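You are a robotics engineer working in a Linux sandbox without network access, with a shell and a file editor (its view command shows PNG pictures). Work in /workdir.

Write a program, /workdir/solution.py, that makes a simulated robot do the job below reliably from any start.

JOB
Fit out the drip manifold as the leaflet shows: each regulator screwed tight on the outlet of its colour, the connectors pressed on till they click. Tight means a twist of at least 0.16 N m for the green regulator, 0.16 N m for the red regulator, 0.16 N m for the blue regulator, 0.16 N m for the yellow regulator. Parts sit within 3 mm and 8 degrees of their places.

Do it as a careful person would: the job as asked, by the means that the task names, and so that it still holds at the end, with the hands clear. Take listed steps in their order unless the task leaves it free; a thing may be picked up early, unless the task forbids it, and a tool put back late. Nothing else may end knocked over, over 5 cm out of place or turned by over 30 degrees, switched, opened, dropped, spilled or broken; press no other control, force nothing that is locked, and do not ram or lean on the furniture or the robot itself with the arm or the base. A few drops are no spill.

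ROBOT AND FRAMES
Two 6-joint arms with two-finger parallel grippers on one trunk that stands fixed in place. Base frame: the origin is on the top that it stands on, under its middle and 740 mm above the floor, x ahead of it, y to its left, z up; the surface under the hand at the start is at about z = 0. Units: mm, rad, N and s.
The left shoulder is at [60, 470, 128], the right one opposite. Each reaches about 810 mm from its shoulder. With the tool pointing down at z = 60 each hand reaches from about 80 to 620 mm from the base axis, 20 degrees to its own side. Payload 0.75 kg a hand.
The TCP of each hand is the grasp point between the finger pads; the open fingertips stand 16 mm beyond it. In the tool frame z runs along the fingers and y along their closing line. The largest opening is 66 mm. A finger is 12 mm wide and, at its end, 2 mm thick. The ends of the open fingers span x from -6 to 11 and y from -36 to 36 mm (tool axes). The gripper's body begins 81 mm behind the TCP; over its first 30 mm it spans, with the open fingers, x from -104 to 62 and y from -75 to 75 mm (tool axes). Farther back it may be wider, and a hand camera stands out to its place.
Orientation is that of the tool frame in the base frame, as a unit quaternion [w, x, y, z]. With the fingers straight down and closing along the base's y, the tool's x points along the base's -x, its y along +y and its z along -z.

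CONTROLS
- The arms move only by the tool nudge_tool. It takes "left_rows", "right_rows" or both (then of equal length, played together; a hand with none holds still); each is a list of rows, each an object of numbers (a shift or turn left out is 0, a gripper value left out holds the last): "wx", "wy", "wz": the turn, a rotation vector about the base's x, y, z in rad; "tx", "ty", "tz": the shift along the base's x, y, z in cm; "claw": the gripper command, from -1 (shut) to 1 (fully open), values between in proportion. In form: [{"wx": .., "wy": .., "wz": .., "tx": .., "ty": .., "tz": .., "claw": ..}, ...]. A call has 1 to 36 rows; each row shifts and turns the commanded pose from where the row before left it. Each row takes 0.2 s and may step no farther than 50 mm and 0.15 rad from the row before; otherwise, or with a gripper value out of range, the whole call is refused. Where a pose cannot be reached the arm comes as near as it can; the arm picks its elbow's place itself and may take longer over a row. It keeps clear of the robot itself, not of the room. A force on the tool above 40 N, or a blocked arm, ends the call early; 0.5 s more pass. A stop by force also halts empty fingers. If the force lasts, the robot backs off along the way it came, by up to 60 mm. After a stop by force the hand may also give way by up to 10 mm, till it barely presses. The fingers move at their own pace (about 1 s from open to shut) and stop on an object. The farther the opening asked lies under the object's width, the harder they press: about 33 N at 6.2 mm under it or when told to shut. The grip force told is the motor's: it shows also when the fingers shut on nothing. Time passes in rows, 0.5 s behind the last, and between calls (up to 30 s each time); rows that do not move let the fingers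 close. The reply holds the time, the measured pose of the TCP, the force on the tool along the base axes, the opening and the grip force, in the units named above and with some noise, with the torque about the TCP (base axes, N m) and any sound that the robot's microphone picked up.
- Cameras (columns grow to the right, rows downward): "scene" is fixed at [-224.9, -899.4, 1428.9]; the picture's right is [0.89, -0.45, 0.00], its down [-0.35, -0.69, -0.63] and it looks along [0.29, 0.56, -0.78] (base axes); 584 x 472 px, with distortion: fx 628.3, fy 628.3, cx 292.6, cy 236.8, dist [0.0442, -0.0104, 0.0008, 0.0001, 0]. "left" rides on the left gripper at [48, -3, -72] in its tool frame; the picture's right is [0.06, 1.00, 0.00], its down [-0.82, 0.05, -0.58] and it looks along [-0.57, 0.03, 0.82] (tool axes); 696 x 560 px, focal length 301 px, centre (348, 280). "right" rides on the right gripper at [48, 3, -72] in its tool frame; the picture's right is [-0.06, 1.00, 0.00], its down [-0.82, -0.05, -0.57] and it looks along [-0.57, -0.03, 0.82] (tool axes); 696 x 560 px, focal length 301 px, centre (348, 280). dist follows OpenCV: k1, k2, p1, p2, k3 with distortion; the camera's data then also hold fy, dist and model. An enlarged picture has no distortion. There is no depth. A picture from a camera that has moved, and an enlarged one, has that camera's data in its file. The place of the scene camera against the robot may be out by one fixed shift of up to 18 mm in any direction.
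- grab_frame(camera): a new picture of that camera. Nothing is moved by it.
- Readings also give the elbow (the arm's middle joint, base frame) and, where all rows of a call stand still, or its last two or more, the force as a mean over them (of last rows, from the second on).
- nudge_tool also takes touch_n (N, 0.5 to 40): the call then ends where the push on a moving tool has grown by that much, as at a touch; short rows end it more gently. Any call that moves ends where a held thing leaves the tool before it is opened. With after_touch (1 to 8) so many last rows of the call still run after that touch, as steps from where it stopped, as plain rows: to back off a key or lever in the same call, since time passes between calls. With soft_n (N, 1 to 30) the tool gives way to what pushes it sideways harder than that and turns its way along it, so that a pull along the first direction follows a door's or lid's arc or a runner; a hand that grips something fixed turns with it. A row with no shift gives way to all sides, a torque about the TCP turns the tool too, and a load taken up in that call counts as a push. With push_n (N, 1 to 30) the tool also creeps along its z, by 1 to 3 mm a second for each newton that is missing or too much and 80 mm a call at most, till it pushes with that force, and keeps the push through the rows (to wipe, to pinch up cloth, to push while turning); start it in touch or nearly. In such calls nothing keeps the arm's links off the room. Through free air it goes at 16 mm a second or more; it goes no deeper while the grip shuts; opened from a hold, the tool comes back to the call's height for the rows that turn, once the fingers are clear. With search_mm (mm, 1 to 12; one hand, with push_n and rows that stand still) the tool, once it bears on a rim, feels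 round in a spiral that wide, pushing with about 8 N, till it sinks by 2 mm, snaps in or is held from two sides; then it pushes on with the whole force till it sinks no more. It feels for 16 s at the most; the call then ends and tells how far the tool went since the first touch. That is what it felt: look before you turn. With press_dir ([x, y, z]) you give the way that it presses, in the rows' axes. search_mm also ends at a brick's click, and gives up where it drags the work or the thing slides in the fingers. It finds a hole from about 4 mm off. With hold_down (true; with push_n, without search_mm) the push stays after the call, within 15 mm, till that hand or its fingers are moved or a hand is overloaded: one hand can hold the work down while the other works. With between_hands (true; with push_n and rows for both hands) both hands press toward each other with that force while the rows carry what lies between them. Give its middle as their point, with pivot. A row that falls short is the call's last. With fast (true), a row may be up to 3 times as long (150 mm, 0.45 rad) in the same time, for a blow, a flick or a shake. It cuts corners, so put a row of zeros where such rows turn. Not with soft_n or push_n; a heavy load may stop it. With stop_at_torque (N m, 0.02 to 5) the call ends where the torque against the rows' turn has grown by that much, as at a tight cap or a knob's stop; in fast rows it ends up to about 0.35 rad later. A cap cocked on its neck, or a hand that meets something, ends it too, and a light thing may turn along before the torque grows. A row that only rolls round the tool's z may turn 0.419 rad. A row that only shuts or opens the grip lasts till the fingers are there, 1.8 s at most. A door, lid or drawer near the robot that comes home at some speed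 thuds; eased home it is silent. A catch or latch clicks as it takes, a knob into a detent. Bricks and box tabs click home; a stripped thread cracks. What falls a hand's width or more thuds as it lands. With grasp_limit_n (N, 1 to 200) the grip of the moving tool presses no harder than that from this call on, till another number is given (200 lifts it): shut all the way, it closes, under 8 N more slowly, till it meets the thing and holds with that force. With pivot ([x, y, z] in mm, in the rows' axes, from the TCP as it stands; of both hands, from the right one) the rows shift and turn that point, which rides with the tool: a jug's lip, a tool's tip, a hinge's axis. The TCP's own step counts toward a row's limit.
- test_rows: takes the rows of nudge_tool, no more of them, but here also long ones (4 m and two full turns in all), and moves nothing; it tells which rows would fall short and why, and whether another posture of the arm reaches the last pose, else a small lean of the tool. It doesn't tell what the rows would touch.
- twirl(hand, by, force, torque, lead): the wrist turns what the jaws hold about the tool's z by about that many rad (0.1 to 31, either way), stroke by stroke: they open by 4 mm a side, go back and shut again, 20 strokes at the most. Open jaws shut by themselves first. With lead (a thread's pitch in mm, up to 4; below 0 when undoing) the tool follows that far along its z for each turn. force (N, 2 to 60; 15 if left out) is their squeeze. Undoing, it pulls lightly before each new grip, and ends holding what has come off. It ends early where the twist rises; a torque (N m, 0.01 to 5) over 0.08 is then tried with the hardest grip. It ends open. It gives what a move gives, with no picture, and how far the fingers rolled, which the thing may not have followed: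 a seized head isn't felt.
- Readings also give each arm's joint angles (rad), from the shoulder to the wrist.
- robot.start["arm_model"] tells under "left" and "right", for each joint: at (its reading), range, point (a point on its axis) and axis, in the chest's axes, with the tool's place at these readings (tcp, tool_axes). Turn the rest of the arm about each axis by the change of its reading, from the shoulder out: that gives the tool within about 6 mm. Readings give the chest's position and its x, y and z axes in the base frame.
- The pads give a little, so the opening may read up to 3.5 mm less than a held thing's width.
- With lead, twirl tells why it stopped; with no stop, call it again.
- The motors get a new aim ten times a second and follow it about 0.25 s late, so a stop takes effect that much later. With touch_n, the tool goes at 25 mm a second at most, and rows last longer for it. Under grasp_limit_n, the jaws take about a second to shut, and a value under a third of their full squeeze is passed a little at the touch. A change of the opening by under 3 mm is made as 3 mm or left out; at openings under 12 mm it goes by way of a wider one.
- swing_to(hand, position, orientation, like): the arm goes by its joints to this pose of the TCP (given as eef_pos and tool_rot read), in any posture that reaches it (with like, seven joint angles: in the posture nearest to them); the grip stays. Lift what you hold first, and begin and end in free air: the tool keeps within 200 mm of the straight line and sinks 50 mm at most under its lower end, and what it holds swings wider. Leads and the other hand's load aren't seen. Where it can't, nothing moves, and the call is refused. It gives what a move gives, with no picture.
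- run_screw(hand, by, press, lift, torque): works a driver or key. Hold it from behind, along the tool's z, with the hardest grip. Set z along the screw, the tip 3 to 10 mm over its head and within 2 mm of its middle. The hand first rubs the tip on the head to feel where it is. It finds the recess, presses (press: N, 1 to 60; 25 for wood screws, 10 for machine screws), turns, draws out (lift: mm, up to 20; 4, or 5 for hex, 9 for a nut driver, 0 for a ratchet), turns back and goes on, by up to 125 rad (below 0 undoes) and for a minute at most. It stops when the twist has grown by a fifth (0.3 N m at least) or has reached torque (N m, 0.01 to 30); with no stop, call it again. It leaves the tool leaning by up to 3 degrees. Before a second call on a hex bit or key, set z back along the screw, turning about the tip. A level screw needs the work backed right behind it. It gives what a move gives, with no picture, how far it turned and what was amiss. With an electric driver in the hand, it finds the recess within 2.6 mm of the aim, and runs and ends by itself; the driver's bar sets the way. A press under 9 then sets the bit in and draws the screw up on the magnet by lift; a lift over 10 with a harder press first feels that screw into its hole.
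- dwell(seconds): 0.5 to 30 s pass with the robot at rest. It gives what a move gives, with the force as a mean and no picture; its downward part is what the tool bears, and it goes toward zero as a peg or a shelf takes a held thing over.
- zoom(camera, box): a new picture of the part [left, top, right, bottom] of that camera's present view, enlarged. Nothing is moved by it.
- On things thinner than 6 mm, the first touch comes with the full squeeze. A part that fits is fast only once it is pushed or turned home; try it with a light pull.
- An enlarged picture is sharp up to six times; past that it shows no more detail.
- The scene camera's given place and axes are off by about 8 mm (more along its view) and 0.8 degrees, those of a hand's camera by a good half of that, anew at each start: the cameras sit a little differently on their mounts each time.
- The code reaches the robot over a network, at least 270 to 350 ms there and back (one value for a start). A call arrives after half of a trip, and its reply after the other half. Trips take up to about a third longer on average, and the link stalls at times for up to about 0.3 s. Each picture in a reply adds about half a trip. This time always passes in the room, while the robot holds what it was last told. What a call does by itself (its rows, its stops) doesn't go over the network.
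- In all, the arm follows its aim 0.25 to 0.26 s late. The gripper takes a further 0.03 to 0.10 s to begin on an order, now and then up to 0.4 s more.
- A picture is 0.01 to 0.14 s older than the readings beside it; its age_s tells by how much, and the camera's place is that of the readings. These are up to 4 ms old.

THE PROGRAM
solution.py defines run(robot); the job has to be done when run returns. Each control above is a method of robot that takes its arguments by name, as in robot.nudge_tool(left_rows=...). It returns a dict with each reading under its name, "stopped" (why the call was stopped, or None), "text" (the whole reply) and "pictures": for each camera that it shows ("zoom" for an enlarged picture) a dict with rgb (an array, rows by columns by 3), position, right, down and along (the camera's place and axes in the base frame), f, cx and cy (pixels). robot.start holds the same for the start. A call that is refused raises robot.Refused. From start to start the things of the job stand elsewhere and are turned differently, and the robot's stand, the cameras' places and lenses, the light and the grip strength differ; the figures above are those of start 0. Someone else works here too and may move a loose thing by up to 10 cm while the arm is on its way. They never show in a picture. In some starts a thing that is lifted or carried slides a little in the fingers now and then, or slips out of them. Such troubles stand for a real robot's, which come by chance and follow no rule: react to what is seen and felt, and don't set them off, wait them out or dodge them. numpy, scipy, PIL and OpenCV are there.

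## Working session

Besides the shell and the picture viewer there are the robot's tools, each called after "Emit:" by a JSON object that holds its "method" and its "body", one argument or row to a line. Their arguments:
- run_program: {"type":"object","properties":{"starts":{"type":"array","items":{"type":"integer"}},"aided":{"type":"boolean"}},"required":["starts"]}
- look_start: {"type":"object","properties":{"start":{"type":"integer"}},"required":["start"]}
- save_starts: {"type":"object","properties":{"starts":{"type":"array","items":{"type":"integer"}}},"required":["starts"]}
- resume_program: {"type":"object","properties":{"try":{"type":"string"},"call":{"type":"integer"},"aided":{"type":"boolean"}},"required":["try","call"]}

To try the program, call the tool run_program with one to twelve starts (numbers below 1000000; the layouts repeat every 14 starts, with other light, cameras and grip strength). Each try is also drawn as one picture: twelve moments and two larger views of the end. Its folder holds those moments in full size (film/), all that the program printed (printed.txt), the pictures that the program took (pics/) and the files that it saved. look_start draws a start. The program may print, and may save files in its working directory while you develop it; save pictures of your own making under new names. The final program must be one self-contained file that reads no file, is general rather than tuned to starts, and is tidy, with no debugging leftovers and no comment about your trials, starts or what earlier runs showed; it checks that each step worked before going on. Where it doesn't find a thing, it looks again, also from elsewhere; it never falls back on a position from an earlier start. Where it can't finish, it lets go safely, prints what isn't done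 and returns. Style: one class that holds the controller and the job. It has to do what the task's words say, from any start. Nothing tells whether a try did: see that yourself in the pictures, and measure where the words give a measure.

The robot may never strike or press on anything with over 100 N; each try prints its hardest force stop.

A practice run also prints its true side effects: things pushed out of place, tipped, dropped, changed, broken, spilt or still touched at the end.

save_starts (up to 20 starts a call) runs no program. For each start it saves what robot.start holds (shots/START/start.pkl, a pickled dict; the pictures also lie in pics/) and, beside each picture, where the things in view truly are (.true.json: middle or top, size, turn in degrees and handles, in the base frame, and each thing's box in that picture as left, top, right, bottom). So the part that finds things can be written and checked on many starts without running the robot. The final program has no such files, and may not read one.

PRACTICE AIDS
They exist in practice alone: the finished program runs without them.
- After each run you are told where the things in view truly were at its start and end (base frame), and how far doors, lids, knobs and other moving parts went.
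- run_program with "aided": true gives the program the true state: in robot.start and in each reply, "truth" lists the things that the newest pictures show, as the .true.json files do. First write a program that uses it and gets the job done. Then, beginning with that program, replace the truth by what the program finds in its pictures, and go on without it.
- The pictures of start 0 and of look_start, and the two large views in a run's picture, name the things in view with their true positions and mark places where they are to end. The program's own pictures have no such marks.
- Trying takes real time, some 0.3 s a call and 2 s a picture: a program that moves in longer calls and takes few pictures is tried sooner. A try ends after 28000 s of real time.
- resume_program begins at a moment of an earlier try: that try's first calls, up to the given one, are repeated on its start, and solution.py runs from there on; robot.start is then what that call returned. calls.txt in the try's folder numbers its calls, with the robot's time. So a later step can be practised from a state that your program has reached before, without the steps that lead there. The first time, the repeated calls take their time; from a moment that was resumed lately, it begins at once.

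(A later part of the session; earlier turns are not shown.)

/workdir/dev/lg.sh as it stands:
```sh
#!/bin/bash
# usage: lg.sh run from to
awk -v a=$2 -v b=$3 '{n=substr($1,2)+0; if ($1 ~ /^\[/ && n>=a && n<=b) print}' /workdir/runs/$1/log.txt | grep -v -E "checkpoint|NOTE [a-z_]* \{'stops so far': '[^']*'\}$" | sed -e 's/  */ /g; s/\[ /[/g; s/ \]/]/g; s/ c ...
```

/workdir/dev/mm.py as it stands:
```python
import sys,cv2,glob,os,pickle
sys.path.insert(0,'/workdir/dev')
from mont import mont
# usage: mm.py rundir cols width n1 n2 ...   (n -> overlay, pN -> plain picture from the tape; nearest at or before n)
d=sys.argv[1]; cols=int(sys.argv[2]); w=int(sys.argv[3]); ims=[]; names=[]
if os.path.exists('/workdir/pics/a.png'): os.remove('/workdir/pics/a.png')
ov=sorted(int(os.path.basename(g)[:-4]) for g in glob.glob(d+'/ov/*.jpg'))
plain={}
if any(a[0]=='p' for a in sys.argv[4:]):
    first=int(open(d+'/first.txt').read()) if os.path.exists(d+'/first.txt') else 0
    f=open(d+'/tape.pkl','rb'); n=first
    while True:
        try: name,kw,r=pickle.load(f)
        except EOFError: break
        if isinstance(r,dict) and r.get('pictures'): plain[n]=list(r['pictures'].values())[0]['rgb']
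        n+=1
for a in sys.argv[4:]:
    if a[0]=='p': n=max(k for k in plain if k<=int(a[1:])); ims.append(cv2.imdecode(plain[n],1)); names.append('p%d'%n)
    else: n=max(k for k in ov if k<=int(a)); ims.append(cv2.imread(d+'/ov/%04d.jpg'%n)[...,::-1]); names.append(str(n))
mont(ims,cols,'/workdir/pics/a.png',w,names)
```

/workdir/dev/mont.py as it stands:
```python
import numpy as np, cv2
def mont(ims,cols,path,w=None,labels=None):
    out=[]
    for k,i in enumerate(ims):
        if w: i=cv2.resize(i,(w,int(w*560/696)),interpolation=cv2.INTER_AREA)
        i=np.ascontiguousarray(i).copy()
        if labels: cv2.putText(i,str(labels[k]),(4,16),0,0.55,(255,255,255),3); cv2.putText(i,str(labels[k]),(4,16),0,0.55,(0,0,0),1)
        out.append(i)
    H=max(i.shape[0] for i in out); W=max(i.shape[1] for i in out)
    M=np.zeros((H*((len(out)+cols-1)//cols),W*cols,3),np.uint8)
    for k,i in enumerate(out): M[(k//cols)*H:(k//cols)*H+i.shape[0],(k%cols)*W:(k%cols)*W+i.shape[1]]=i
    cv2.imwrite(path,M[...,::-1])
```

View /workdir/pics/a.png

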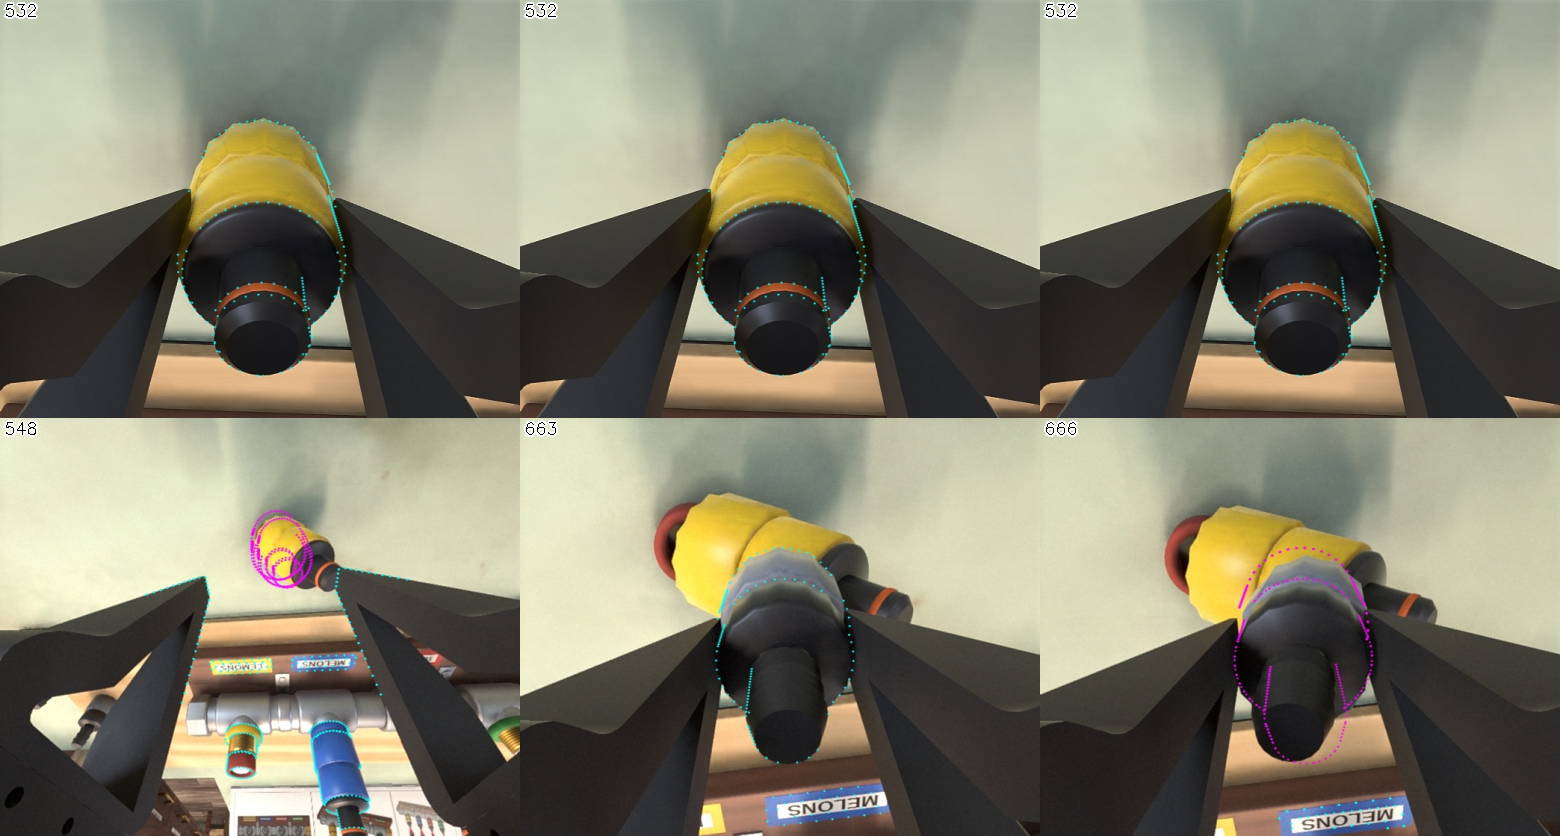

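```bash
cd /workdir; dev/lg.sh 011_start9 106 141 130 | grep -v try; echo; dev/lg.sh 011_start9 249 256 130 | grep -v try; echo; dev/lg.sh 011_start10 543 562 130 | grep -v try; python3 dev/mm.py runs/011_start9 3 520 112 122 127 133 148 160
```

```text
[106 150] fit right str0.21 str0.71 man0.95 man0.87 man0.90
[106 150] hold [2.55 0.11 33.1] [-0.43 -0.46] gap 15.1 0.71
[107 153] glide r [-0.75 -2.99 -18.74] -> [-0.01 0.94 -0.07] [-0.31 -0.13 -0.3] F [2.8, 5.9, 1.2] 
[108 153] fit right str0.74 man0.96 man0.89 man0.92
[108 153] hold [2.59 0.15 33.06] [-0.44 -0.53] gap 15.1 0.74
[109 155] glide r [0.03 1. -4.3] -> [1.03 1.41 -4.71] [-0.51 -0.15 -0.3] F [1.2, 1.5, -0.1] 
[110 156] glide r [1.03 1.41 -4.47] -> [0.85 0.31 -4.67] [-0.52 0.42 0.27] F [-1.2, -2.8, -0.1] 
[111 158] glide r [0.85 0.31 -4.56] -> [0.45 0.42 1.57] [0.29 0.22 0.16] F [-2.9, -5.0, -0.2] 
[112 159] glide r [0.45 0.42 -5.01] -> [0.58 -1.88 -3.4] [-0.05 0.09 -0.41] F [-0.5, -1.7, 1.7] 
[113 160] glide r [0.58 -1.88 -5.] -> [0. -1.77 -1.4] [-0.28 0.2 -0.3] F [0.6, 0.0, 2.8] 
[114 161] glide r [0. -1.77 -5.01] -> [-0.56 0.93 0.99] [-0.16 -0.14 0.16] F [0.3, 1.5, 1.8] 
[115 163] glide r [-0.56 0.93 -4.99] -> [-0.73 0.54 -1.18] [-0.05 -0.02 0.39] F [-0.8, 0.6, 2.8] 
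[116 164] glide r [-0.73 0.54 -5.] -> [-0.72 0.67 0.51] [-0.05 -0.02 0.39] F [-0.1, 1.1, 1.7] 
[117 165] glide r [-0.72 0.67 -5.] -> [-0.81 0.27 -1.9] [-0.17 0.09 0.16] F [-0.9, -3.4, 4.8] 
[118 166] glide r [-0.81 0.27 -3.12] -> [-0.81 0.27 -3.12] [-0.17 0.09 0.16] F [-0.2, -2.4, 12.0] 
[118 166] lowered 2.613035595977493 [-0.86 0.17 -5.11]
[119 168] grip r 40 -> 40.1 0.1
[120 169] glide r [0. 0. 44.93] -> [0.94 1.77 17.32] [1.86 -0.86 0.01] F [-0.1, 0.4, -3.4] 
[121 170] glide r [0.94 1.77 10.32] -> [0.58 -0.28 -0.21] [0.47 -0.45 0.12] F [0.9, 1.3, -3.1] 
[122 170] fit right str0.38 man0.94 man0.89 man0.92 fin1.00
[122 170] fast True
[122 170] RESULT strainer 2 aside 0.9 above 3.8 tilt 0.2 match 0.38
[122 170] MISHAP the strainer doesn't sit on its outlet
[123 173] grip l 66 -> 66.1 0.1
[124 174] grip r 66 -> 66.1 0.1
[125 176] glide r [0. 0. 37.37] -> [-0.43 -0.86 1.66] [0. 0. 0.] F [0.5, 0.1, -2.7] 
[125 176] PICK right strainer white [268.26 -68.92 74.11]
[126 177] glide r [2.13 -2.71 -24.03] -> [-0.08 -1.71 -5.74] [-0.32 0.25 -0.29] F [3.9, 6.0, 0.1] 
[127 177] fit right str0.39 str0.77 col0.92 col0.96 con1.00 con1.00 man0.92 man0.90 man0.87 man0.87 fin0.01
[128 179] glide r [-2.37 -2.14 -8.45] -> [-0.7 0.72 1.63] [-0.13 0.21 -0.18] F [3.9, 6.5, -0.4] 
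[129 179] fit right str0.44 str0.69 col0.91 col0.98 con0.73 con1.00 man0.91 man0.91 man0.92 man0.89 fin1.00
[130 181] glide r [-0.72 0.85 1.26] -> [0.05 1.47 0.86] [0.08 -0.08 0.19] F [0.4, 0.3, -2.4] 
[131 181] fit right str0.75 str0.71 col0.93 col0.96 con0.74 con1.00 man0.97 man0.91 man0.92 man0.88 fin1.00
[132 183] glide r [0.07 1.53 -19.33] -> [-0.28 -0.08 -10.84] [-0.86 0.25 0.31] F [1.1, 1.8, 1.6] 
[133 183] fit right str0.83 man0.95 man0.85 man0.93 fin1.00
[134 185] glide r [-0.27 0.26 -8.55] -> [0.25 -0.42 -1.44] [-0.54 0.27 -0.] F [-1.7, -1.7, 0.2] 
[135 186] glide r [0.25 -0.42 -5.7] -> [0.54 0.2 -1.5] [-0.18 0.05 -0.12] F [0.5, 1.5, 1.1] 
[136 188] glide r [0.54 0.2 -4.02] -> [0.36 -0.19 2.19] [0.28 -0.28 -0.12] F [-1.1, -2.2, 1.0] 
[137 189] glide r [0.36 -0.19 -5.6] -> [0.38 -0.49 -1.2] [0.05 -0.17 -0.12] F [0.3, 1.3, 0.9] 
[138 190] glide r [0.38 -0.49 -3.85] -> [-0.54 0.44 1.85] [0.04 0.17 -0.24] F [1.1, 2.2, 1.1] 
[139 192] glide r [-0.54 0.44 -5.01] -> [-0.32 0.43 -2.41] [-0.19 0.28 0.22] F [1.5, 1.3, 2.2] 
[140 193] glide r [-0.32 0.43 -2.84] -> [-0.1 -0.46 -0.03] [-0.07 0.16 0.45] F [0.4, 0.5, 1.5] 
[141 195] grip r 0 -> 25.6 8.7
[141 195] MISHAP the fingers don't hold the strainer

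[249 350] glide r [-0.47 -0.34 -1.53] -> [0.62 0.47 -0.32] [-0.13 0. -0.27] F [0.9, 0.5, 1.0] 
[250 353] grip r 22 -> 21.8 4.2
[250 353] picked [2.84 0. 16.8] [-0.27 -0.09]
[250 353] MOUNT right 1 [266.27 11.01 69.]
[251 355] NOTE nudge_tool {'stopped': 'stopped in row 1 (right hand): the held thing left the tool; the commanded pose is now the 
[251 355] glide r [0. 0. 124.47] -> [-0. 0. 124.47] [0. -0. -0.] F [-0.8, -1.1, 1.6] stopped in row 1 (right hand): the held thing
[251 355] MISHAP stopped in row 1 (right hand): the held thing left the tool; the commanded pose is now the measured one
[252 356] grip l 66 -> 66.1 0.2
[253 356] fit right col0.70 con0.53
[253 356] hold [3.02 -0.04 16.08] [-0.11 0.17] gap 21.1 0.70
[253 356] MOUNT right 1 [266.27 11.01 69.]
[254 359] glide r [0. 0. 123.72] -> [-0.82 -0.23 7.62] [0.66 -0.85 0.02] F [-0.6, 0.8, -3.3] 
[255 362] glide r [-22.77 283.68 6.66] -> [-1.09 -0.85 -3.17] [-0.75 -0.68 0.29] F [-4.1, -7.3, -2.6] 
[256 362] fit right str0.57 col0.89 man0.95 man0.89 man0.91
[256 362] hold [2.96 -0.06 16.19] [0.7 0.29] gap 21.1 0.89

[543 1348] glide l [-0.42 -0.06 -5.] -> [0.33 0.44 -1.12] [-0.05 -0.03 -0.04] F [0.4, -0.7, 2.5] 
[544 1349] glide l [0.33 0.44 -2.15] -> [0.04 0.51 0.32] [0.05 -0.01 -0.07] F [-0.3, 0.0, 1.8] 
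[545 1351] grip l 0 -> 32.6 24.3
[545 1351] picked [0.28 -0. 39.71] [0.11 -0.14]
[545 1351] SET DOWN left [115. 60. 0.]
[546 1354] glide l [0. 0. 103.73] -> [2.39 -0.6 9.15] [-0.86 -1.35 0.34] F [-0.7, 0.4, -3.0] 
[547 1356] NOTE nudge_tool {'stopped': 'stopped in row 5 (left hand): the held thing left the tool; the commanded pose is now the 
[547 1356] glide l [-178.04 -226.44 -0.85] -> [-103.14 -133.95 -4.99] [-0.46 -0.19 -0.06] F [-1.2, 1.5, -1.8] stopped in row 5 (le
[547 1356] MISHAP stopped in row 5 (left hand): the held thing left the tool; the commanded pose is now the measured one
[548 1356] fit left reg0.18 man0.96
[548 1356] fit left reg0.20 man0.96
[548 1356] fit left reg0.23 man0.92
[548 1356] hold [0.28 -0. 39.71] [0.11 -0.14] gap 0.0 0.23
[549 1358] grip l 66 -> 65.5 0.1
[550 1360] glide l [0. 0. 31.96] -> [0.05 -0.28 7.03] [-0.87 -0.41 -0.09] F [0.5, -0.5, -3.3] 
[551 1361] grip r 66 -> 65.9 0.1
[552 1362] glide l [30.96 57.11 56.62] -> [-0.38 2.16 -0.15] [0.35 -0.12 -0.05] F [0.7, -0.3, -2.6] 
[553 1362] fit left reg0.80 reg0.71 man0.93 man0.97 fin1.00
[554 1365] glide l [89.46 42.62 -10.52] -> [3.41 -1.02 -5.67] [0.51 0.52 0.37] F [-2.9, 1.5, -1.5] 
[555 1365] fit left fin0.99
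[556 1367] glide l [83.61 -22.07 -5.34] -> [-1.5 1.33 1.61] [0.19 -0.17 -0.39] F [-3.6, 2.1, -1.9] 
[557 1367] fit left fin1.00
[558 1369] glide l [-191.43 111. 1.71] -> [-4.71 0.72 -5.08] [0.4 0.35 0.11] F [2.4, -1.4, 2.0] 
[559 1371] glide r [21.41 129.12 6.3] -> [2.2 2.9 3.18] [0.7 -0.21 0.08] F [-1.2, -2.3, -1.1] 
[560 1371] fit right col0.61 reg0.56 reg0.76 con0.64 con0.72 con0.76 con0.41 man0.98 man0.93 man0.95 fin0.99
[561 1373] glide r [92.64 -37.93 -5.7] -> [-0.41 -1.22 -0.59] [-0.07 0.09 -0.39] F [-2.6, -2.2, -1.9] 
[562 1373] fit right con0.80 con0.81 con0.64 con0.63 fin0.98
```

View /workdir/pics/a.png

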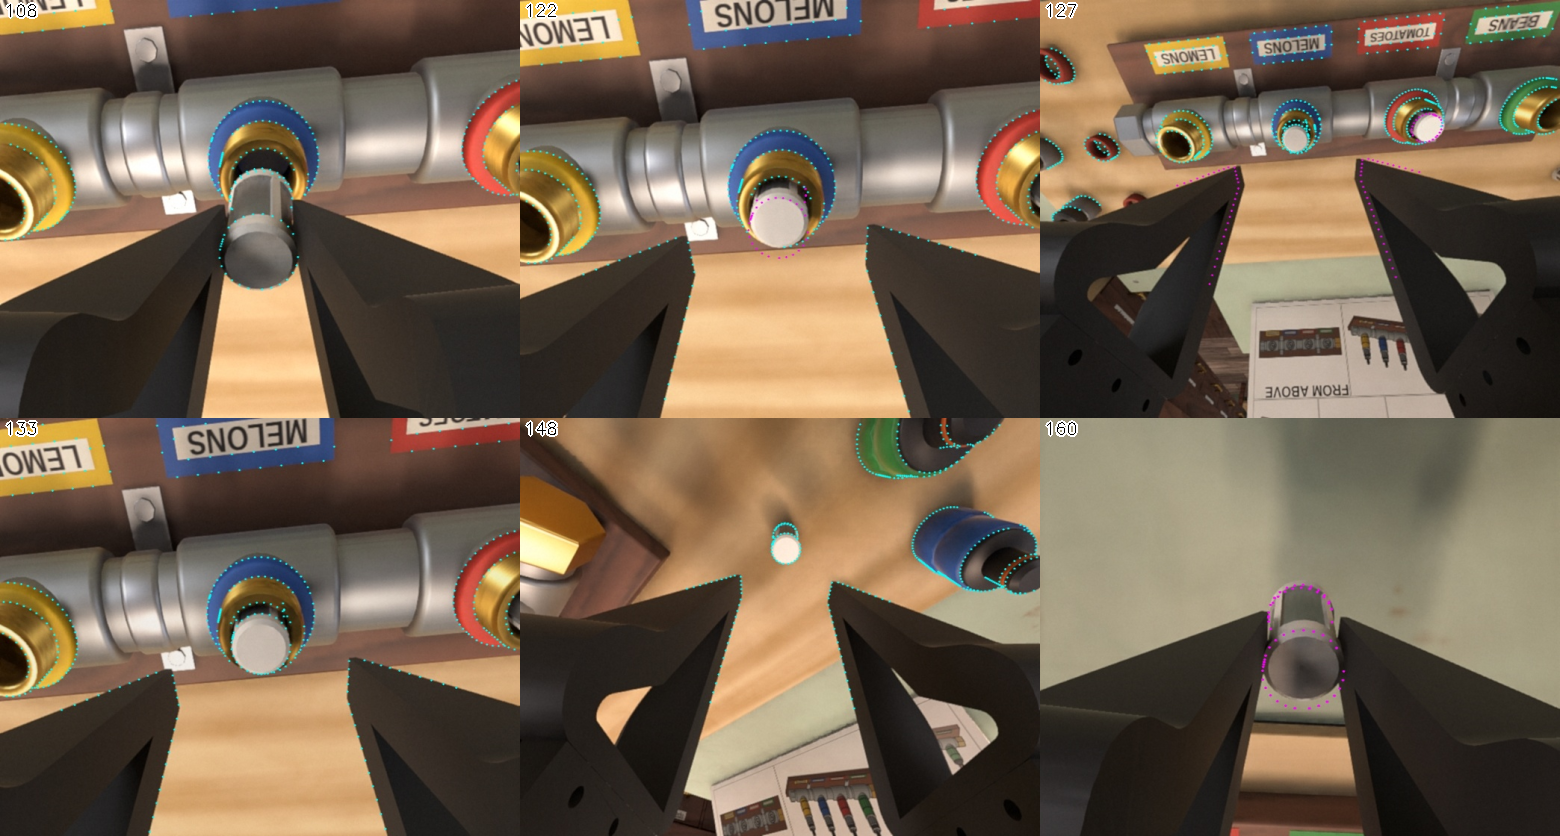

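```bash
cd /workdir; wc -l src/*.py; cat src/a_head.py src/b_geom.py
```

```text
   95 src/a_head.py
  281 src/b_geom.py
  422 src/c_est.py
  197 src/d_move.py
  248 src/e_job.py
   19 src/exp.py
    8 src/full.py
  117 src/z_dev.py
 1387 total
"""Fit out the drip manifold: strainers, collars, regulators, then hose connectors.

The arms' readings are some millimetres and degrees off, so one Kalman filter holds the errors of
both arms, the cameras' mounts and the poses of all things.  Each picture corrects it by fitting
the things' outlines to the edges that it shows.  Lengths are in mm, angles in rad.
"""
from types import SimpleNamespace as Record

import cv2
import numpy as np
from scipy.spatial.transform import Rotation

HANDS = {"left": 1, "right": -1}
OTHER = {"left": "right", "right": "left"}
JOINTS = [0, 1, 3, 4, 5, 6]
COLOURS = ("green", "red", "blue", "yellow")
UP = np.array([0.0, 0.0, 1.0])
EYE = np.eye(3)
POINTING_DOWN = np.diag([-1.0, 1.0, -1.0])
TIP = 16.0        # from the TCP to the fingertips
WRIST = 200.0     # from the TCP back to the wrist's centre
STRETCH = 590.0   # from the shoulder to the wrist's centre, at the most
BOARD = 9.0       # top of the board over the table
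TOUCH = 5.0       # N beyond the joints' friction that count as a touch
PITCH = 1.8       # of the outlets' threads
TWIST = 0.25      # N m to which a regulator is tightened
PROOF_TWIST = 0.2   # N m that it then has to resist
GOOD_MATCH = 0.42   # share of an outline that must lie on edges for it to be trusted
FOUND_MATCH = 0.5   # and for a thing to count as found anew

# An arm's unknowns, with their spreads: joint offsets, sag of shoulder and elbow, shift of the
# stand, what is left over at the tool (it fades as the arm moves on), and the camera's mount.
OFFSETS, SAG, STAND, SLACK, MOUNT = (slice(0, 6), slice(6, 8), slice(8, 11), slice(11, 17),
                                     slice(17, 23))
ARM_SPREAD = np.r_[0.03, 0.015, 0.015, [0.06] * 3, [0.015] * 2, [8.0] * 3,
                   [0.5] * 3, [0.003] * 3, [5.0] * 3, [0.008] * 3]

# Profiles of the round things, from the foot up.  A row: radius, height, fillet, how its circle
# shows (1 as a silhouette, 2 as a change of colour too), and whether the wall above it shows.
PROFILES = {
    "strainer": [(0, 0.4, 0, 0, 0), (8.0, 0.4, 1, 1, 1), (7.9, 3, 0, 2, 0), (7.3, 3.1, 0, 0, 0),
                 (7.3, 26.5, 0, 0, 0), (7.8, 26.6, 0, 2, 1), (8.0, 30.6, 0, 1, 0),
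                 (6.55, 32.2, 0, 1, 0), (0, 32.2, 0, 0, 0)],
    "collar": [(10, 0, 0, 0, 0), (12.4, 0, 1, 1, 1), (12.4, 11.6, 1.2, 1, 0),
               (8.7, 12.4, 1.2, 1, 0), (8.7, 0, 1, 1, 0), (10, 0, 0, 0, 0)],
    "regulator": [(0, 0.25, 0, 0, 0), (17.6, 0.25, 0.5, 1, 1), (18.25, 22.25, 0.5, 1, 0),
                  (17.1, 22.35, 0, 0, 1), (16.85, 45.5, 1, 1, 0), (15.2, 46.5, 0, 2, 0),
                  (15.5, 49.6, 1, 1, 0), (7.8, 49.6, 0, 0, 1), (7.6, 61.9, 0, 0, 0),
                  (8.3, 62.0, 0, 2, 0), (8.2, 65.1, 0, 2, 0), (7.65, 65.2, 0, 0, 1),
                  (7.75, 66.7, 0, 1, 0), (6.0, 68.5, 0, 1, 0), (0, 68.5, 0, 0, 0)],
    "connector": [(0, 0.1, 0, 0, 0), (14.2, 0.1, 0.3, 1, 1), (14.7, 17.4, 0, 1, 0),
                  (12.95, 20.6, 0, 2, 1), (13.3, 32.6, 0, 1, 0), (6.25, 35, 0, 0, 1),
                  (6.6, 51, 0, 1, 1), (5.2, 56.6, 0, 1, 0), (0, 56.6, 0, 0, 0)],
    "outlet": [(0, -0.3, 0, 0, 0), (17.15, -0.3, 1.5, 1, 1), (17.15, 7.65, 1.5, 1, 0),
               (12.9, 6.85, 0, 2, 1), (12.85, 21, 1.5, 1, 0), (9.25, 23.2, 1.5, 1, 0),
               (9, 1, 0, 0, 0), (0, 1, 0, 0, 0)],
}

RIBBED = ("regulator", "connector")     # their outlines aren't quite round

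# The manifold's frame lies on the board under its middle; y runs along the pipe.
OUTLETS = np.array([[0.0, y, 60.0] for y in (120, 40, -40, -120)])
LABEL = np.array([-47.55, 0.0, -41.7])          # middle of a label, from its outlet
LABEL_FRAMES = ((9.6, 30.1), (4.7, 25.2))       # half sizes of its coloured and its white field
PIPE_HEIGHT, PIPE_RADIUS = 37.0, 24.0

# A finger as half-spaces n . (x, y outward from the pad, z) <= limit, and its three clearest edges.
FINGER_NORMALS = np.array([[0, 0, 1], [0, 0, -1], [0, -1, -0.1], [0, 1, 0.46], [1, 0, 0.19],
                           [-1, 0, 0.37]])
FINGER_LIMITS = np.array([16.0, 81.0, -1.6, 9.1, 11.8, 7.3])
FINGER_EDGES = (((8.75, 0, 16), (-1.4, -0.11, 15.8), 10),
                ((-1.4, -0.11, 15.8), (-18.26, 4.61, -30), 30),
                ((8.34, 1.68, 16.23), (13.71, 14, -11.24), 20))

# Per kind of part, in the leaflet's order: the colour that gives it away, with the height and size
# of that patch; the grip (fingertips over the foot, offset along the tool's x, width, opening asked
# for, squeeze); and over the outlet's origin, the top of what it goes onto, its foot when it has
# been put on, and its foot when it is home.
KINDS = {
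    "strainer": Record(colour="white", patch=(31, 15), tips=22.0, offset=3.0, width=16, shut=0,
                       squeeze=10, mouth=22.5, rest=2.5, seat=1.3),
    "collar": Record(colour="red", patch=(8, 27), tips=3.0, offset=3.0, width=25, shut=22,
                     squeeze=6, mouth=33.5, rest=22.7, seat=22.4),
    "regulator": Record(colour=None, patch=(22, 42), tips=26.0, offset=0.0, width=34, shut=0,
                        squeeze=25, mouth=35.0, rest=15.0, seat=9.5),
    "connector": Record(colour="dark", patch=(25, 40), tips=23.5, offset=2.0, width=26, shut=0,
                        squeeze=200, mouth=78.0, rest=62.0, seat=59.5),
}

# Viewpoints of the left hand (x, y, z, yaw), for a look at the middle and for a search of its side.
MANIFOLD_VIEWS = [(235, 130, 280, 0), (215, 190, 230, -0.45), (215, 50, 210, 0.25), (170, 150, 300, 0),
                  (330, 130, 280, 0), (300, 200, 280, -1.2), (420, 170, 240, 0)]
TABLE_VIEWS = [(250, 250, 230, 0), (340, 290, 220, 0.3), (420, 270, 220, 0)]


def unit(v):
    return v / np.maximum(np.linalg.norm(v, axis=-1, keepdims=True), 1e-12)


def length(v):
    return float(np.linalg.norm(v))


def turn(rotvec):
    return cv2.Rodrigues(np.asarray(rotvec, float))[0]


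def rotvec(matrix):
    return Rotation.from_matrix(matrix).as_rotvec()


def between(a, b):
    """The least rotation that takes direction a to direction b."""
    cross = np.cross(a, b)
    return turn(unit(cross) * np.arctan2(length(cross), a @ b))


def downward(yaw):
    return turn(UP * yaw) @ POINTING_DOWN


def row(shift, spin):
    return dict(zip(("tx", "ty", "tz", "wx", "wy", "wz"), np.r_[shift / 10, spin].tolist()))


def claw(opening):
    return min(1.0, opening / 33 - 1)


def twists(point, axes):
    """Columns (v, w): shifts along the axes, then turns about them through the point."""
    return np.block([[axes, np.cross(point, axes.T).T], [np.zeros((3, 3)), axes]])


def forward(model, joints, chest):
    """Points on the joints' axes, these axes and the tool's pose, as the motors read them."""
    rot, shift, points, axes = EYE, np.zeros(3), [], []
    for j, angle in zip(JOINTS, joints):
        point, axis = rot @ model["point"][j] + shift, unit(rot @ model["axis"][j])
        step = turn(axis * (angle - model["at"][j]))
        rot, shift = step @ rot, step @ (shift - point) + point
        points.append(point + chest)
        axes.append(axis)
    return Record(points=np.array(points), axes=np.array(axes),
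                  tcp=rot @ model["tcp"] + shift + chest, rot=rot @ np.array(model["tool_axes"]).T)


def lathe(profile):
    """A solid of revolution: its profile, the walls' normals and a grid of what lies inside."""
    rows = np.array(profile, float)
    steps = np.diff(rows[:, :2], axis=0)
    radius, height = rows[:, :2].max(0)
    corners = np.c_[np.where(rows[:, 0] > 0, rows[:, 0], -3), rows[:, 1] + 2]
    grid = np.zeros((int(4 * height + 16), int(4 * radius + 8)), np.uint8)
    cv2.fillPoly(grid, [np.round(corners * 64).astype(np.int32)], 1, shift=4)
    inside = cv2.distanceTransform(grid, cv2.DIST_L2, 3) > 1.8 + 1.2 * rows[:, 2].max()
    shape = Record(rows=rows, normals=unit(np.c_[steps[:, 1], -steps[:, 0]]), inside=inside,
                   radius=radius, height=height)
    shape.samples = {step: profile_samples(shape, step) for step in (1.0, 1.5, 2.2, 3.2)}
    return shape


def profile_samples(shape, step):
    """Places on the circles and on the walls of a shape where its outline may run."""
    circles, walls = [], []
    for k in range(1, len(shape.rows) - 1):
        corner, (fillet, mark, wall) = shape.rows[k, :2], shape.rows[k, 2:]
        below, above = shape.normals[k - 1], shape.normals[k]
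        if mark:
            centre = corner - fillet * (below + above) / (1 + below @ above)
            convex = below[0] * above[1] - below[1] * above[0] > 0.05
            angles = np.linspace(-np.pi, np.pi, int(2 * np.pi * corner[0] / step), endpoint=False)
            circles += [(*centre, fillet, *below, *above, angle, mark, convex) for angle in angles]
        if wall:
            run = shape.rows[k + 1, :2] - corner
            places = np.arange(fillet + step / 2, length(run) - shape.rows[k + 1, 2], step)
            walls += [(*(corner + unit(run) * s), *above, side) for s in places for side in (1, -1)]
    return np.array(circles), np.array(walls)


def outline(shape, eye, step):
    """Points and tangents of a shape's edges as seen from the eye, all in the shape's frame."""
    circles, walls = shape.samples[min(shape.samples, key=lambda s: abs(s - step))]
    distance = max(np.hypot(eye[0], eye[1]), 1e-6)
    below, above, angle = circles[:, 3:5], circles[:, 5:7], circles[:, 7]
    sight = unit(np.c_[distance * np.cos(angle) - circles[:, 0], eye[2] - circles[:, 1]])
    facing = np.c_[(sight * below).sum(1), (sight * above).sum(1)]
    rim = (facing.prod(1) < 0) & (circles[:, 9] > 0)
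    grazing = np.c_[sight[:, 1], -sight[:, 0]]
    grazing *= np.sign((grazing * (below + above)).sum(1, keepdims=True))
    place = circles[:, :2] + circles[:, 2:3] * np.where(rim[:, None], grazing, unit(below + above))
    shown = rim | ((circles[:, 8] > 1) & (facing.min(1) > 0.12))
    cosine = (walls[:, 0] - walls[:, 3] * (eye[2] - walls[:, 1]) / walls[:, 2]) / distance
    sides = np.c_[walls[:, :2], walls[:, 4] * np.arccos(np.clip(cosine, -1, 1)),
                  -walls[:, 3], walls[:, 2], 0 * cosine]
    rows = np.r_[np.c_[place, angle, np.tile(UP, (len(angle), 1))][shown], sides[abs(cosine) < 0.98]]
    angle = rows[:, 2] + np.arctan2(eye[1], eye[0])
    out = np.c_[np.cos(angle), np.sin(angle), 0 * angle]
    return (rows[:, :1] * out + rows[:, 1:2] * UP,
            rows[:, 3:4] * out + rows[:, 4:5] * UP + rows[:, 5:6] * np.cross(UP, out))


def straight_edges(edges):
    """Points and tangents along edges given as (one end, other end, number of points)."""
    points = [np.linspace(a, b, n + 2)[1:-1] for a, b, n in edges]
    tangents = [np.tile(unit(np.subtract(b, a)), (n, 1)) for a, b, n in edges]
    return np.concatenate(points), np.concatenate(tangents)


def label_edges(outlet):
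    edges = []
    for x, y in LABEL_FRAMES:
        corners = outlet + LABEL + np.array([[x, y, 0], [-x, y, 0], [-x, -y, 0], [x, -y, 0]])
        edges += [(a, b, int(length(a - b) / 4)) for a, b in zip(corners, np.roll(corners, 1, 0))]
    return straight_edges(edges)


def finger_edges(gap):
    points, tangents = straight_edges(FINGER_EDGES)
    points[:, 1] += gap / 2
    return np.r_[points, points * [1, -1, 1]], np.r_[tangents, tangents * [1, -1, 1]]


def behind_shape(shape, points, eye):
    """Which points the shape hides from the eye, all in the shape's frame."""
    rays = unit(eye - points)
    middle, reach = UP * shape.height / 2, np.hypot(shape.radius, shape.height / 2)
    nearest = ((middle - points) * rays).sum(1)
    near = np.linalg.norm(points + nearest[:, None] * rays - middle, axis=1) < reach
    near &= nearest > -reach
    hidden = np.zeros(len(points), bool)
    if near.any():
        along = nearest[near, None] + np.arange(-reach, reach, 0.8)
        probes = points[near, None] + along[..., None] * rays[near, None]
        rows, columns = shape.inside.shape
        row = np.clip((4 * probes[..., 2] + 8).astype(int), 0, rows - 1)
        column = np.minimum((4 * np.hypot(probes[..., 0], probes[..., 1])).astype(int), columns - 1)
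        hidden[near] = (shape.inside[row, column] & (along > 0.5)).any(1)
    return hidden


def behind_fingers(points, eye, gap, margin):
    """Which points the fingers hide from the eye, all in the tool's frame."""
    hidden = np.zeros(len(points), bool)
    for side in (1, -1):
        start = points * [1, side, 1] - [0, gap / 2, 0]
        room = FINGER_LIMITS + margin - start @ FINGER_NORMALS.T
        rate = ((eye - points) * [1, side, 1]) @ FINGER_NORMALS.T + 1e-9
        enter = np.where(rate < 0, room / rate, 0).max(1)
        leave = np.where(rate > 0, room / rate, 1).min(1)
        hidden |= enter < leave
    return hidden


def behind_pipe(points, eye):
    """Which points the pipe hides from the eye, all in the manifold's frame."""
    start = points[:, ::2] - [0, PIPE_HEIGHT]
    rays = unit(eye[::2] - points[:, ::2])
    nearest = -(start * rays).sum(1)
    miss = np.linalg.norm(start + nearest[:, None] * rays, axis=1)
    return (nearest > 0) & (miss < PIPE_RADIUS) & (abs(points[:, 1]) < 200)


def project(camera, points):
    local = (points - camera.eye) @ camera.axes
    depth = np.maximum(local[..., 2], 1e-3)
    return camera.centre + camera.f * local[..., :2] / depth[..., None], depth


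def cast(camera, pixels, height):
    """Where the rays through these pixels meet a level plane."""
    rays = np.c_[(pixels - camera.centre) / camera.f, np.ones(len(pixels))] @ camera.axes.T
    return camera.eye + rays * ((height - camera.eye[2]) / np.minimum(rays[:, 2], -1e-3))[:, None]


def edge_normals(camera, points, tangents):
    """Pixels of edge points, the edges' normals, and how far a twist shifts them along these."""
    pixels, depth = project(camera, points)
    along = unit(project(camera, points + 0.05 * tangents)[0] - pixels)
    normals = np.c_[along[:, 1], -along[:, 0]]
    slant = (normals * (pixels - camera.centre)).sum(1) / camera.f
    rate = np.c_[normals, -slant] * (camera.f / depth)[:, None] @ camera.axes.T
    return pixels, normals, np.c_[rate, np.cross(points, rate)]


def sample(image, pixels):
    pixels = np.asarray(pixels, np.float32)
    return cv2.remap(image, pixels[..., 0], pixels[..., 1], cv2.INTER_LINEAR,
                     borderMode=cv2.BORDER_REPLICATE)


def opponent_colours(rgb):
    mix = np.array([[0.33, 0.33, 0.33], [0.8, -0.8, 0], [0.45, 0.45, -0.9]], np.float32)
    return cv2.transform(cv2.GaussianBlur(rgb.astype(np.float32), (0, 0), 0.8), mix)


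def nearest_edges(image, pixels, normals, radius):
    """For each pixel: how far along its normal an edge lies, and how distinct that is (0 to 1)."""
    steps = np.arange(-radius - 1, radius + 1.01, 0.5)
    line = pixels[:, None] + steps[:, None] * normals[:, None]
    aside = (normals[:, ::-1] * [-1.3, 1.3])[:, None]
    profile = (sample(image, line - aside) + sample(image, line) + sample(image, line + aside)) / 3
    rise = np.linalg.norm(profile[:, 2:] - profile[:, :-2], axis=2)
    before, here, after, steps = rise[:, :-2], rise[:, 1:-1], rise[:, 2:], steps[2:-2]
    contrast = here / (profile[:, 2:-2, 0] + 35) * ((here >= before) & (here > after))
    best = np.arange(len(pixels)), (np.sqrt(contrast) * np.exp(-0.8 * (steps / radius) ** 2)).argmax(1)
    bend = np.minimum(before[best] - 2 * here[best] + after[best], -1e-6)
    offset = steps[best[1]] + np.clip(0.25 * (before[best] - after[best]) / bend, -0.25, 0.25)
    return offset, np.clip(contrast[best] / 0.07, 0, 1) ** 2


def edge_directions(image, scale):
    """Eight maps of the picture, resized: how much of an edge there is across each direction."""
    small = cv2.resize(image, None, fx=scale, fy=scale, interpolation=cv2.INTER_AREA)
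    small = cv2.GaussianBlur(small, (0, 0), 0.8)
    dx, dy = cv2.Sobel(small, -1, 1, 0), cv2.Sobel(small, -1, 0, 1)
    norm = (8 * (small[..., 0] + 35)) ** -2
    xx, xy, yy = (cv2.transform(a * b, np.ones((1, 3))) * norm for a, b in ((dx, dx), (dx, dy), (dy, dy)))
    maps = np.stack([np.sqrt(np.clip(float(c * c) * xx + float(2 * c * s) * xy + float(s * s) * yy, 0, 0.005))
                     for c, s in zip(np.cos(np.arange(8) * np.pi / 8), np.sin(np.arange(8) * np.pi / 8))])
    return maps - maps.mean(0)


def best_shift(maps, pixels, normals, radius):
    """The shift of an outline, within the radius, that lays it best on the edges; and its score."""
    every = slice(None, None, 1 + len(pixels) // 130)
    direction = np.round(np.arctan2(normals[every, 1], normals[every, 0]) * 8 / np.pi).astype(int) % 8
    u, v = np.round(pixels[every]).astype(int).T
    steps = np.arange(-int(radius), int(radius) + 1)
    rows = np.clip(v[:, None] + steps, 0, maps.shape[1] - 1)
    columns = np.clip(u[:, None] + steps, 0, maps.shape[2] - 1)
    score = maps[direction[:, None, None], rows[:, :, None], columns[:, None, :]].mean(0)
    score *= np.exp(-0.3 * (steps[:, None] ** 2 + steps ** 2) / radius ** 2)
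    row, column = np.unravel_index(score.argmax(), score.shape)
    return np.array([steps[column], steps[row]], float), score.max()


def wood_colour(rgb):
    """The board's colour in this picture, or None where it shows too little of it."""
    pixels = rgb[::4, ::4].reshape(-1, 3) + 1.0
    warm, yellow = np.log(pixels[:, :2] / pixels[:, 1:]).T
    wood = (abs(warm - 0.28) < 0.2) & (abs(yellow - 0.38) < 0.28) & (pixels[:, 0] > 120)
    return np.median(pixels[wood], axis=0) if wood.mean() > 0.06 else None


def colour_masks(rgb, wood):
    """Where the picture shows each of the colours that matter, judged against the board's."""
    logs = np.log((cv2.GaussianBlur(rgb, (0, 0), 0.8) + np.float32(8)) / (wood + 8).astype(np.float32))
    light, warm, yellow = logs.mean(2), logs[..., 0] - logs[..., 1], logs[..., 1] - logs[..., 2]
    standing_out = cv2.morphologyEx(logs[..., 2], cv2.MORPH_TOPHAT, np.ones((61, 61), np.uint8))
    return {"red": (warm > 0.3) & (yellow < 0.25),
            "green": (warm < -0.42) & (yellow > -0.05),
            "blue": (yellow < -0.55) & (warm < -0.2),
            "yellow": (yellow > 0.4) & (abs(warm) < 0.2),
            "white": (logs[..., 2] > 0.3) & (yellow < -0.16) & (standing_out > 0.3),
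            "dark": (light < -0.6) & (yellow < -0.14) & (yellow > -0.55) & (warm < 0.03),
            "wood": (warm > -0.12) & (warm < 0.15) & (abs(yellow) < 0.2)}


def blobs(mask):
    """The convex hulls of a mask's patches, each with the number of pixels within its border."""
    closed = cv2.morphologyEx(mask.astype(np.uint8), cv2.MORPH_CLOSE, np.ones((3, 3), np.uint8))
    borders = cv2.findContours(closed, cv2.RETR_EXTERNAL, cv2.CHAIN_APPROX_SIMPLE)[0]
    return [(cv2.convexHull(border)[:, 0].astype(float), cv2.contourArea(border))
            for border in borders if cv2.contourArea(border) > 20]


def footprint(camera, hull, height):
    """Middle, short side and long side of the rectangle round a blob laid on a level plane."""
    middle, sides, _ = cv2.minAreaRect(cast(camera, hull, height)[:, :2].astype(np.float32))
    return np.r_[middle, height], min(sides), max(sides)


SHAPES = {kind: lathe(profile) for kind, profile in PROFILES.items()}
```

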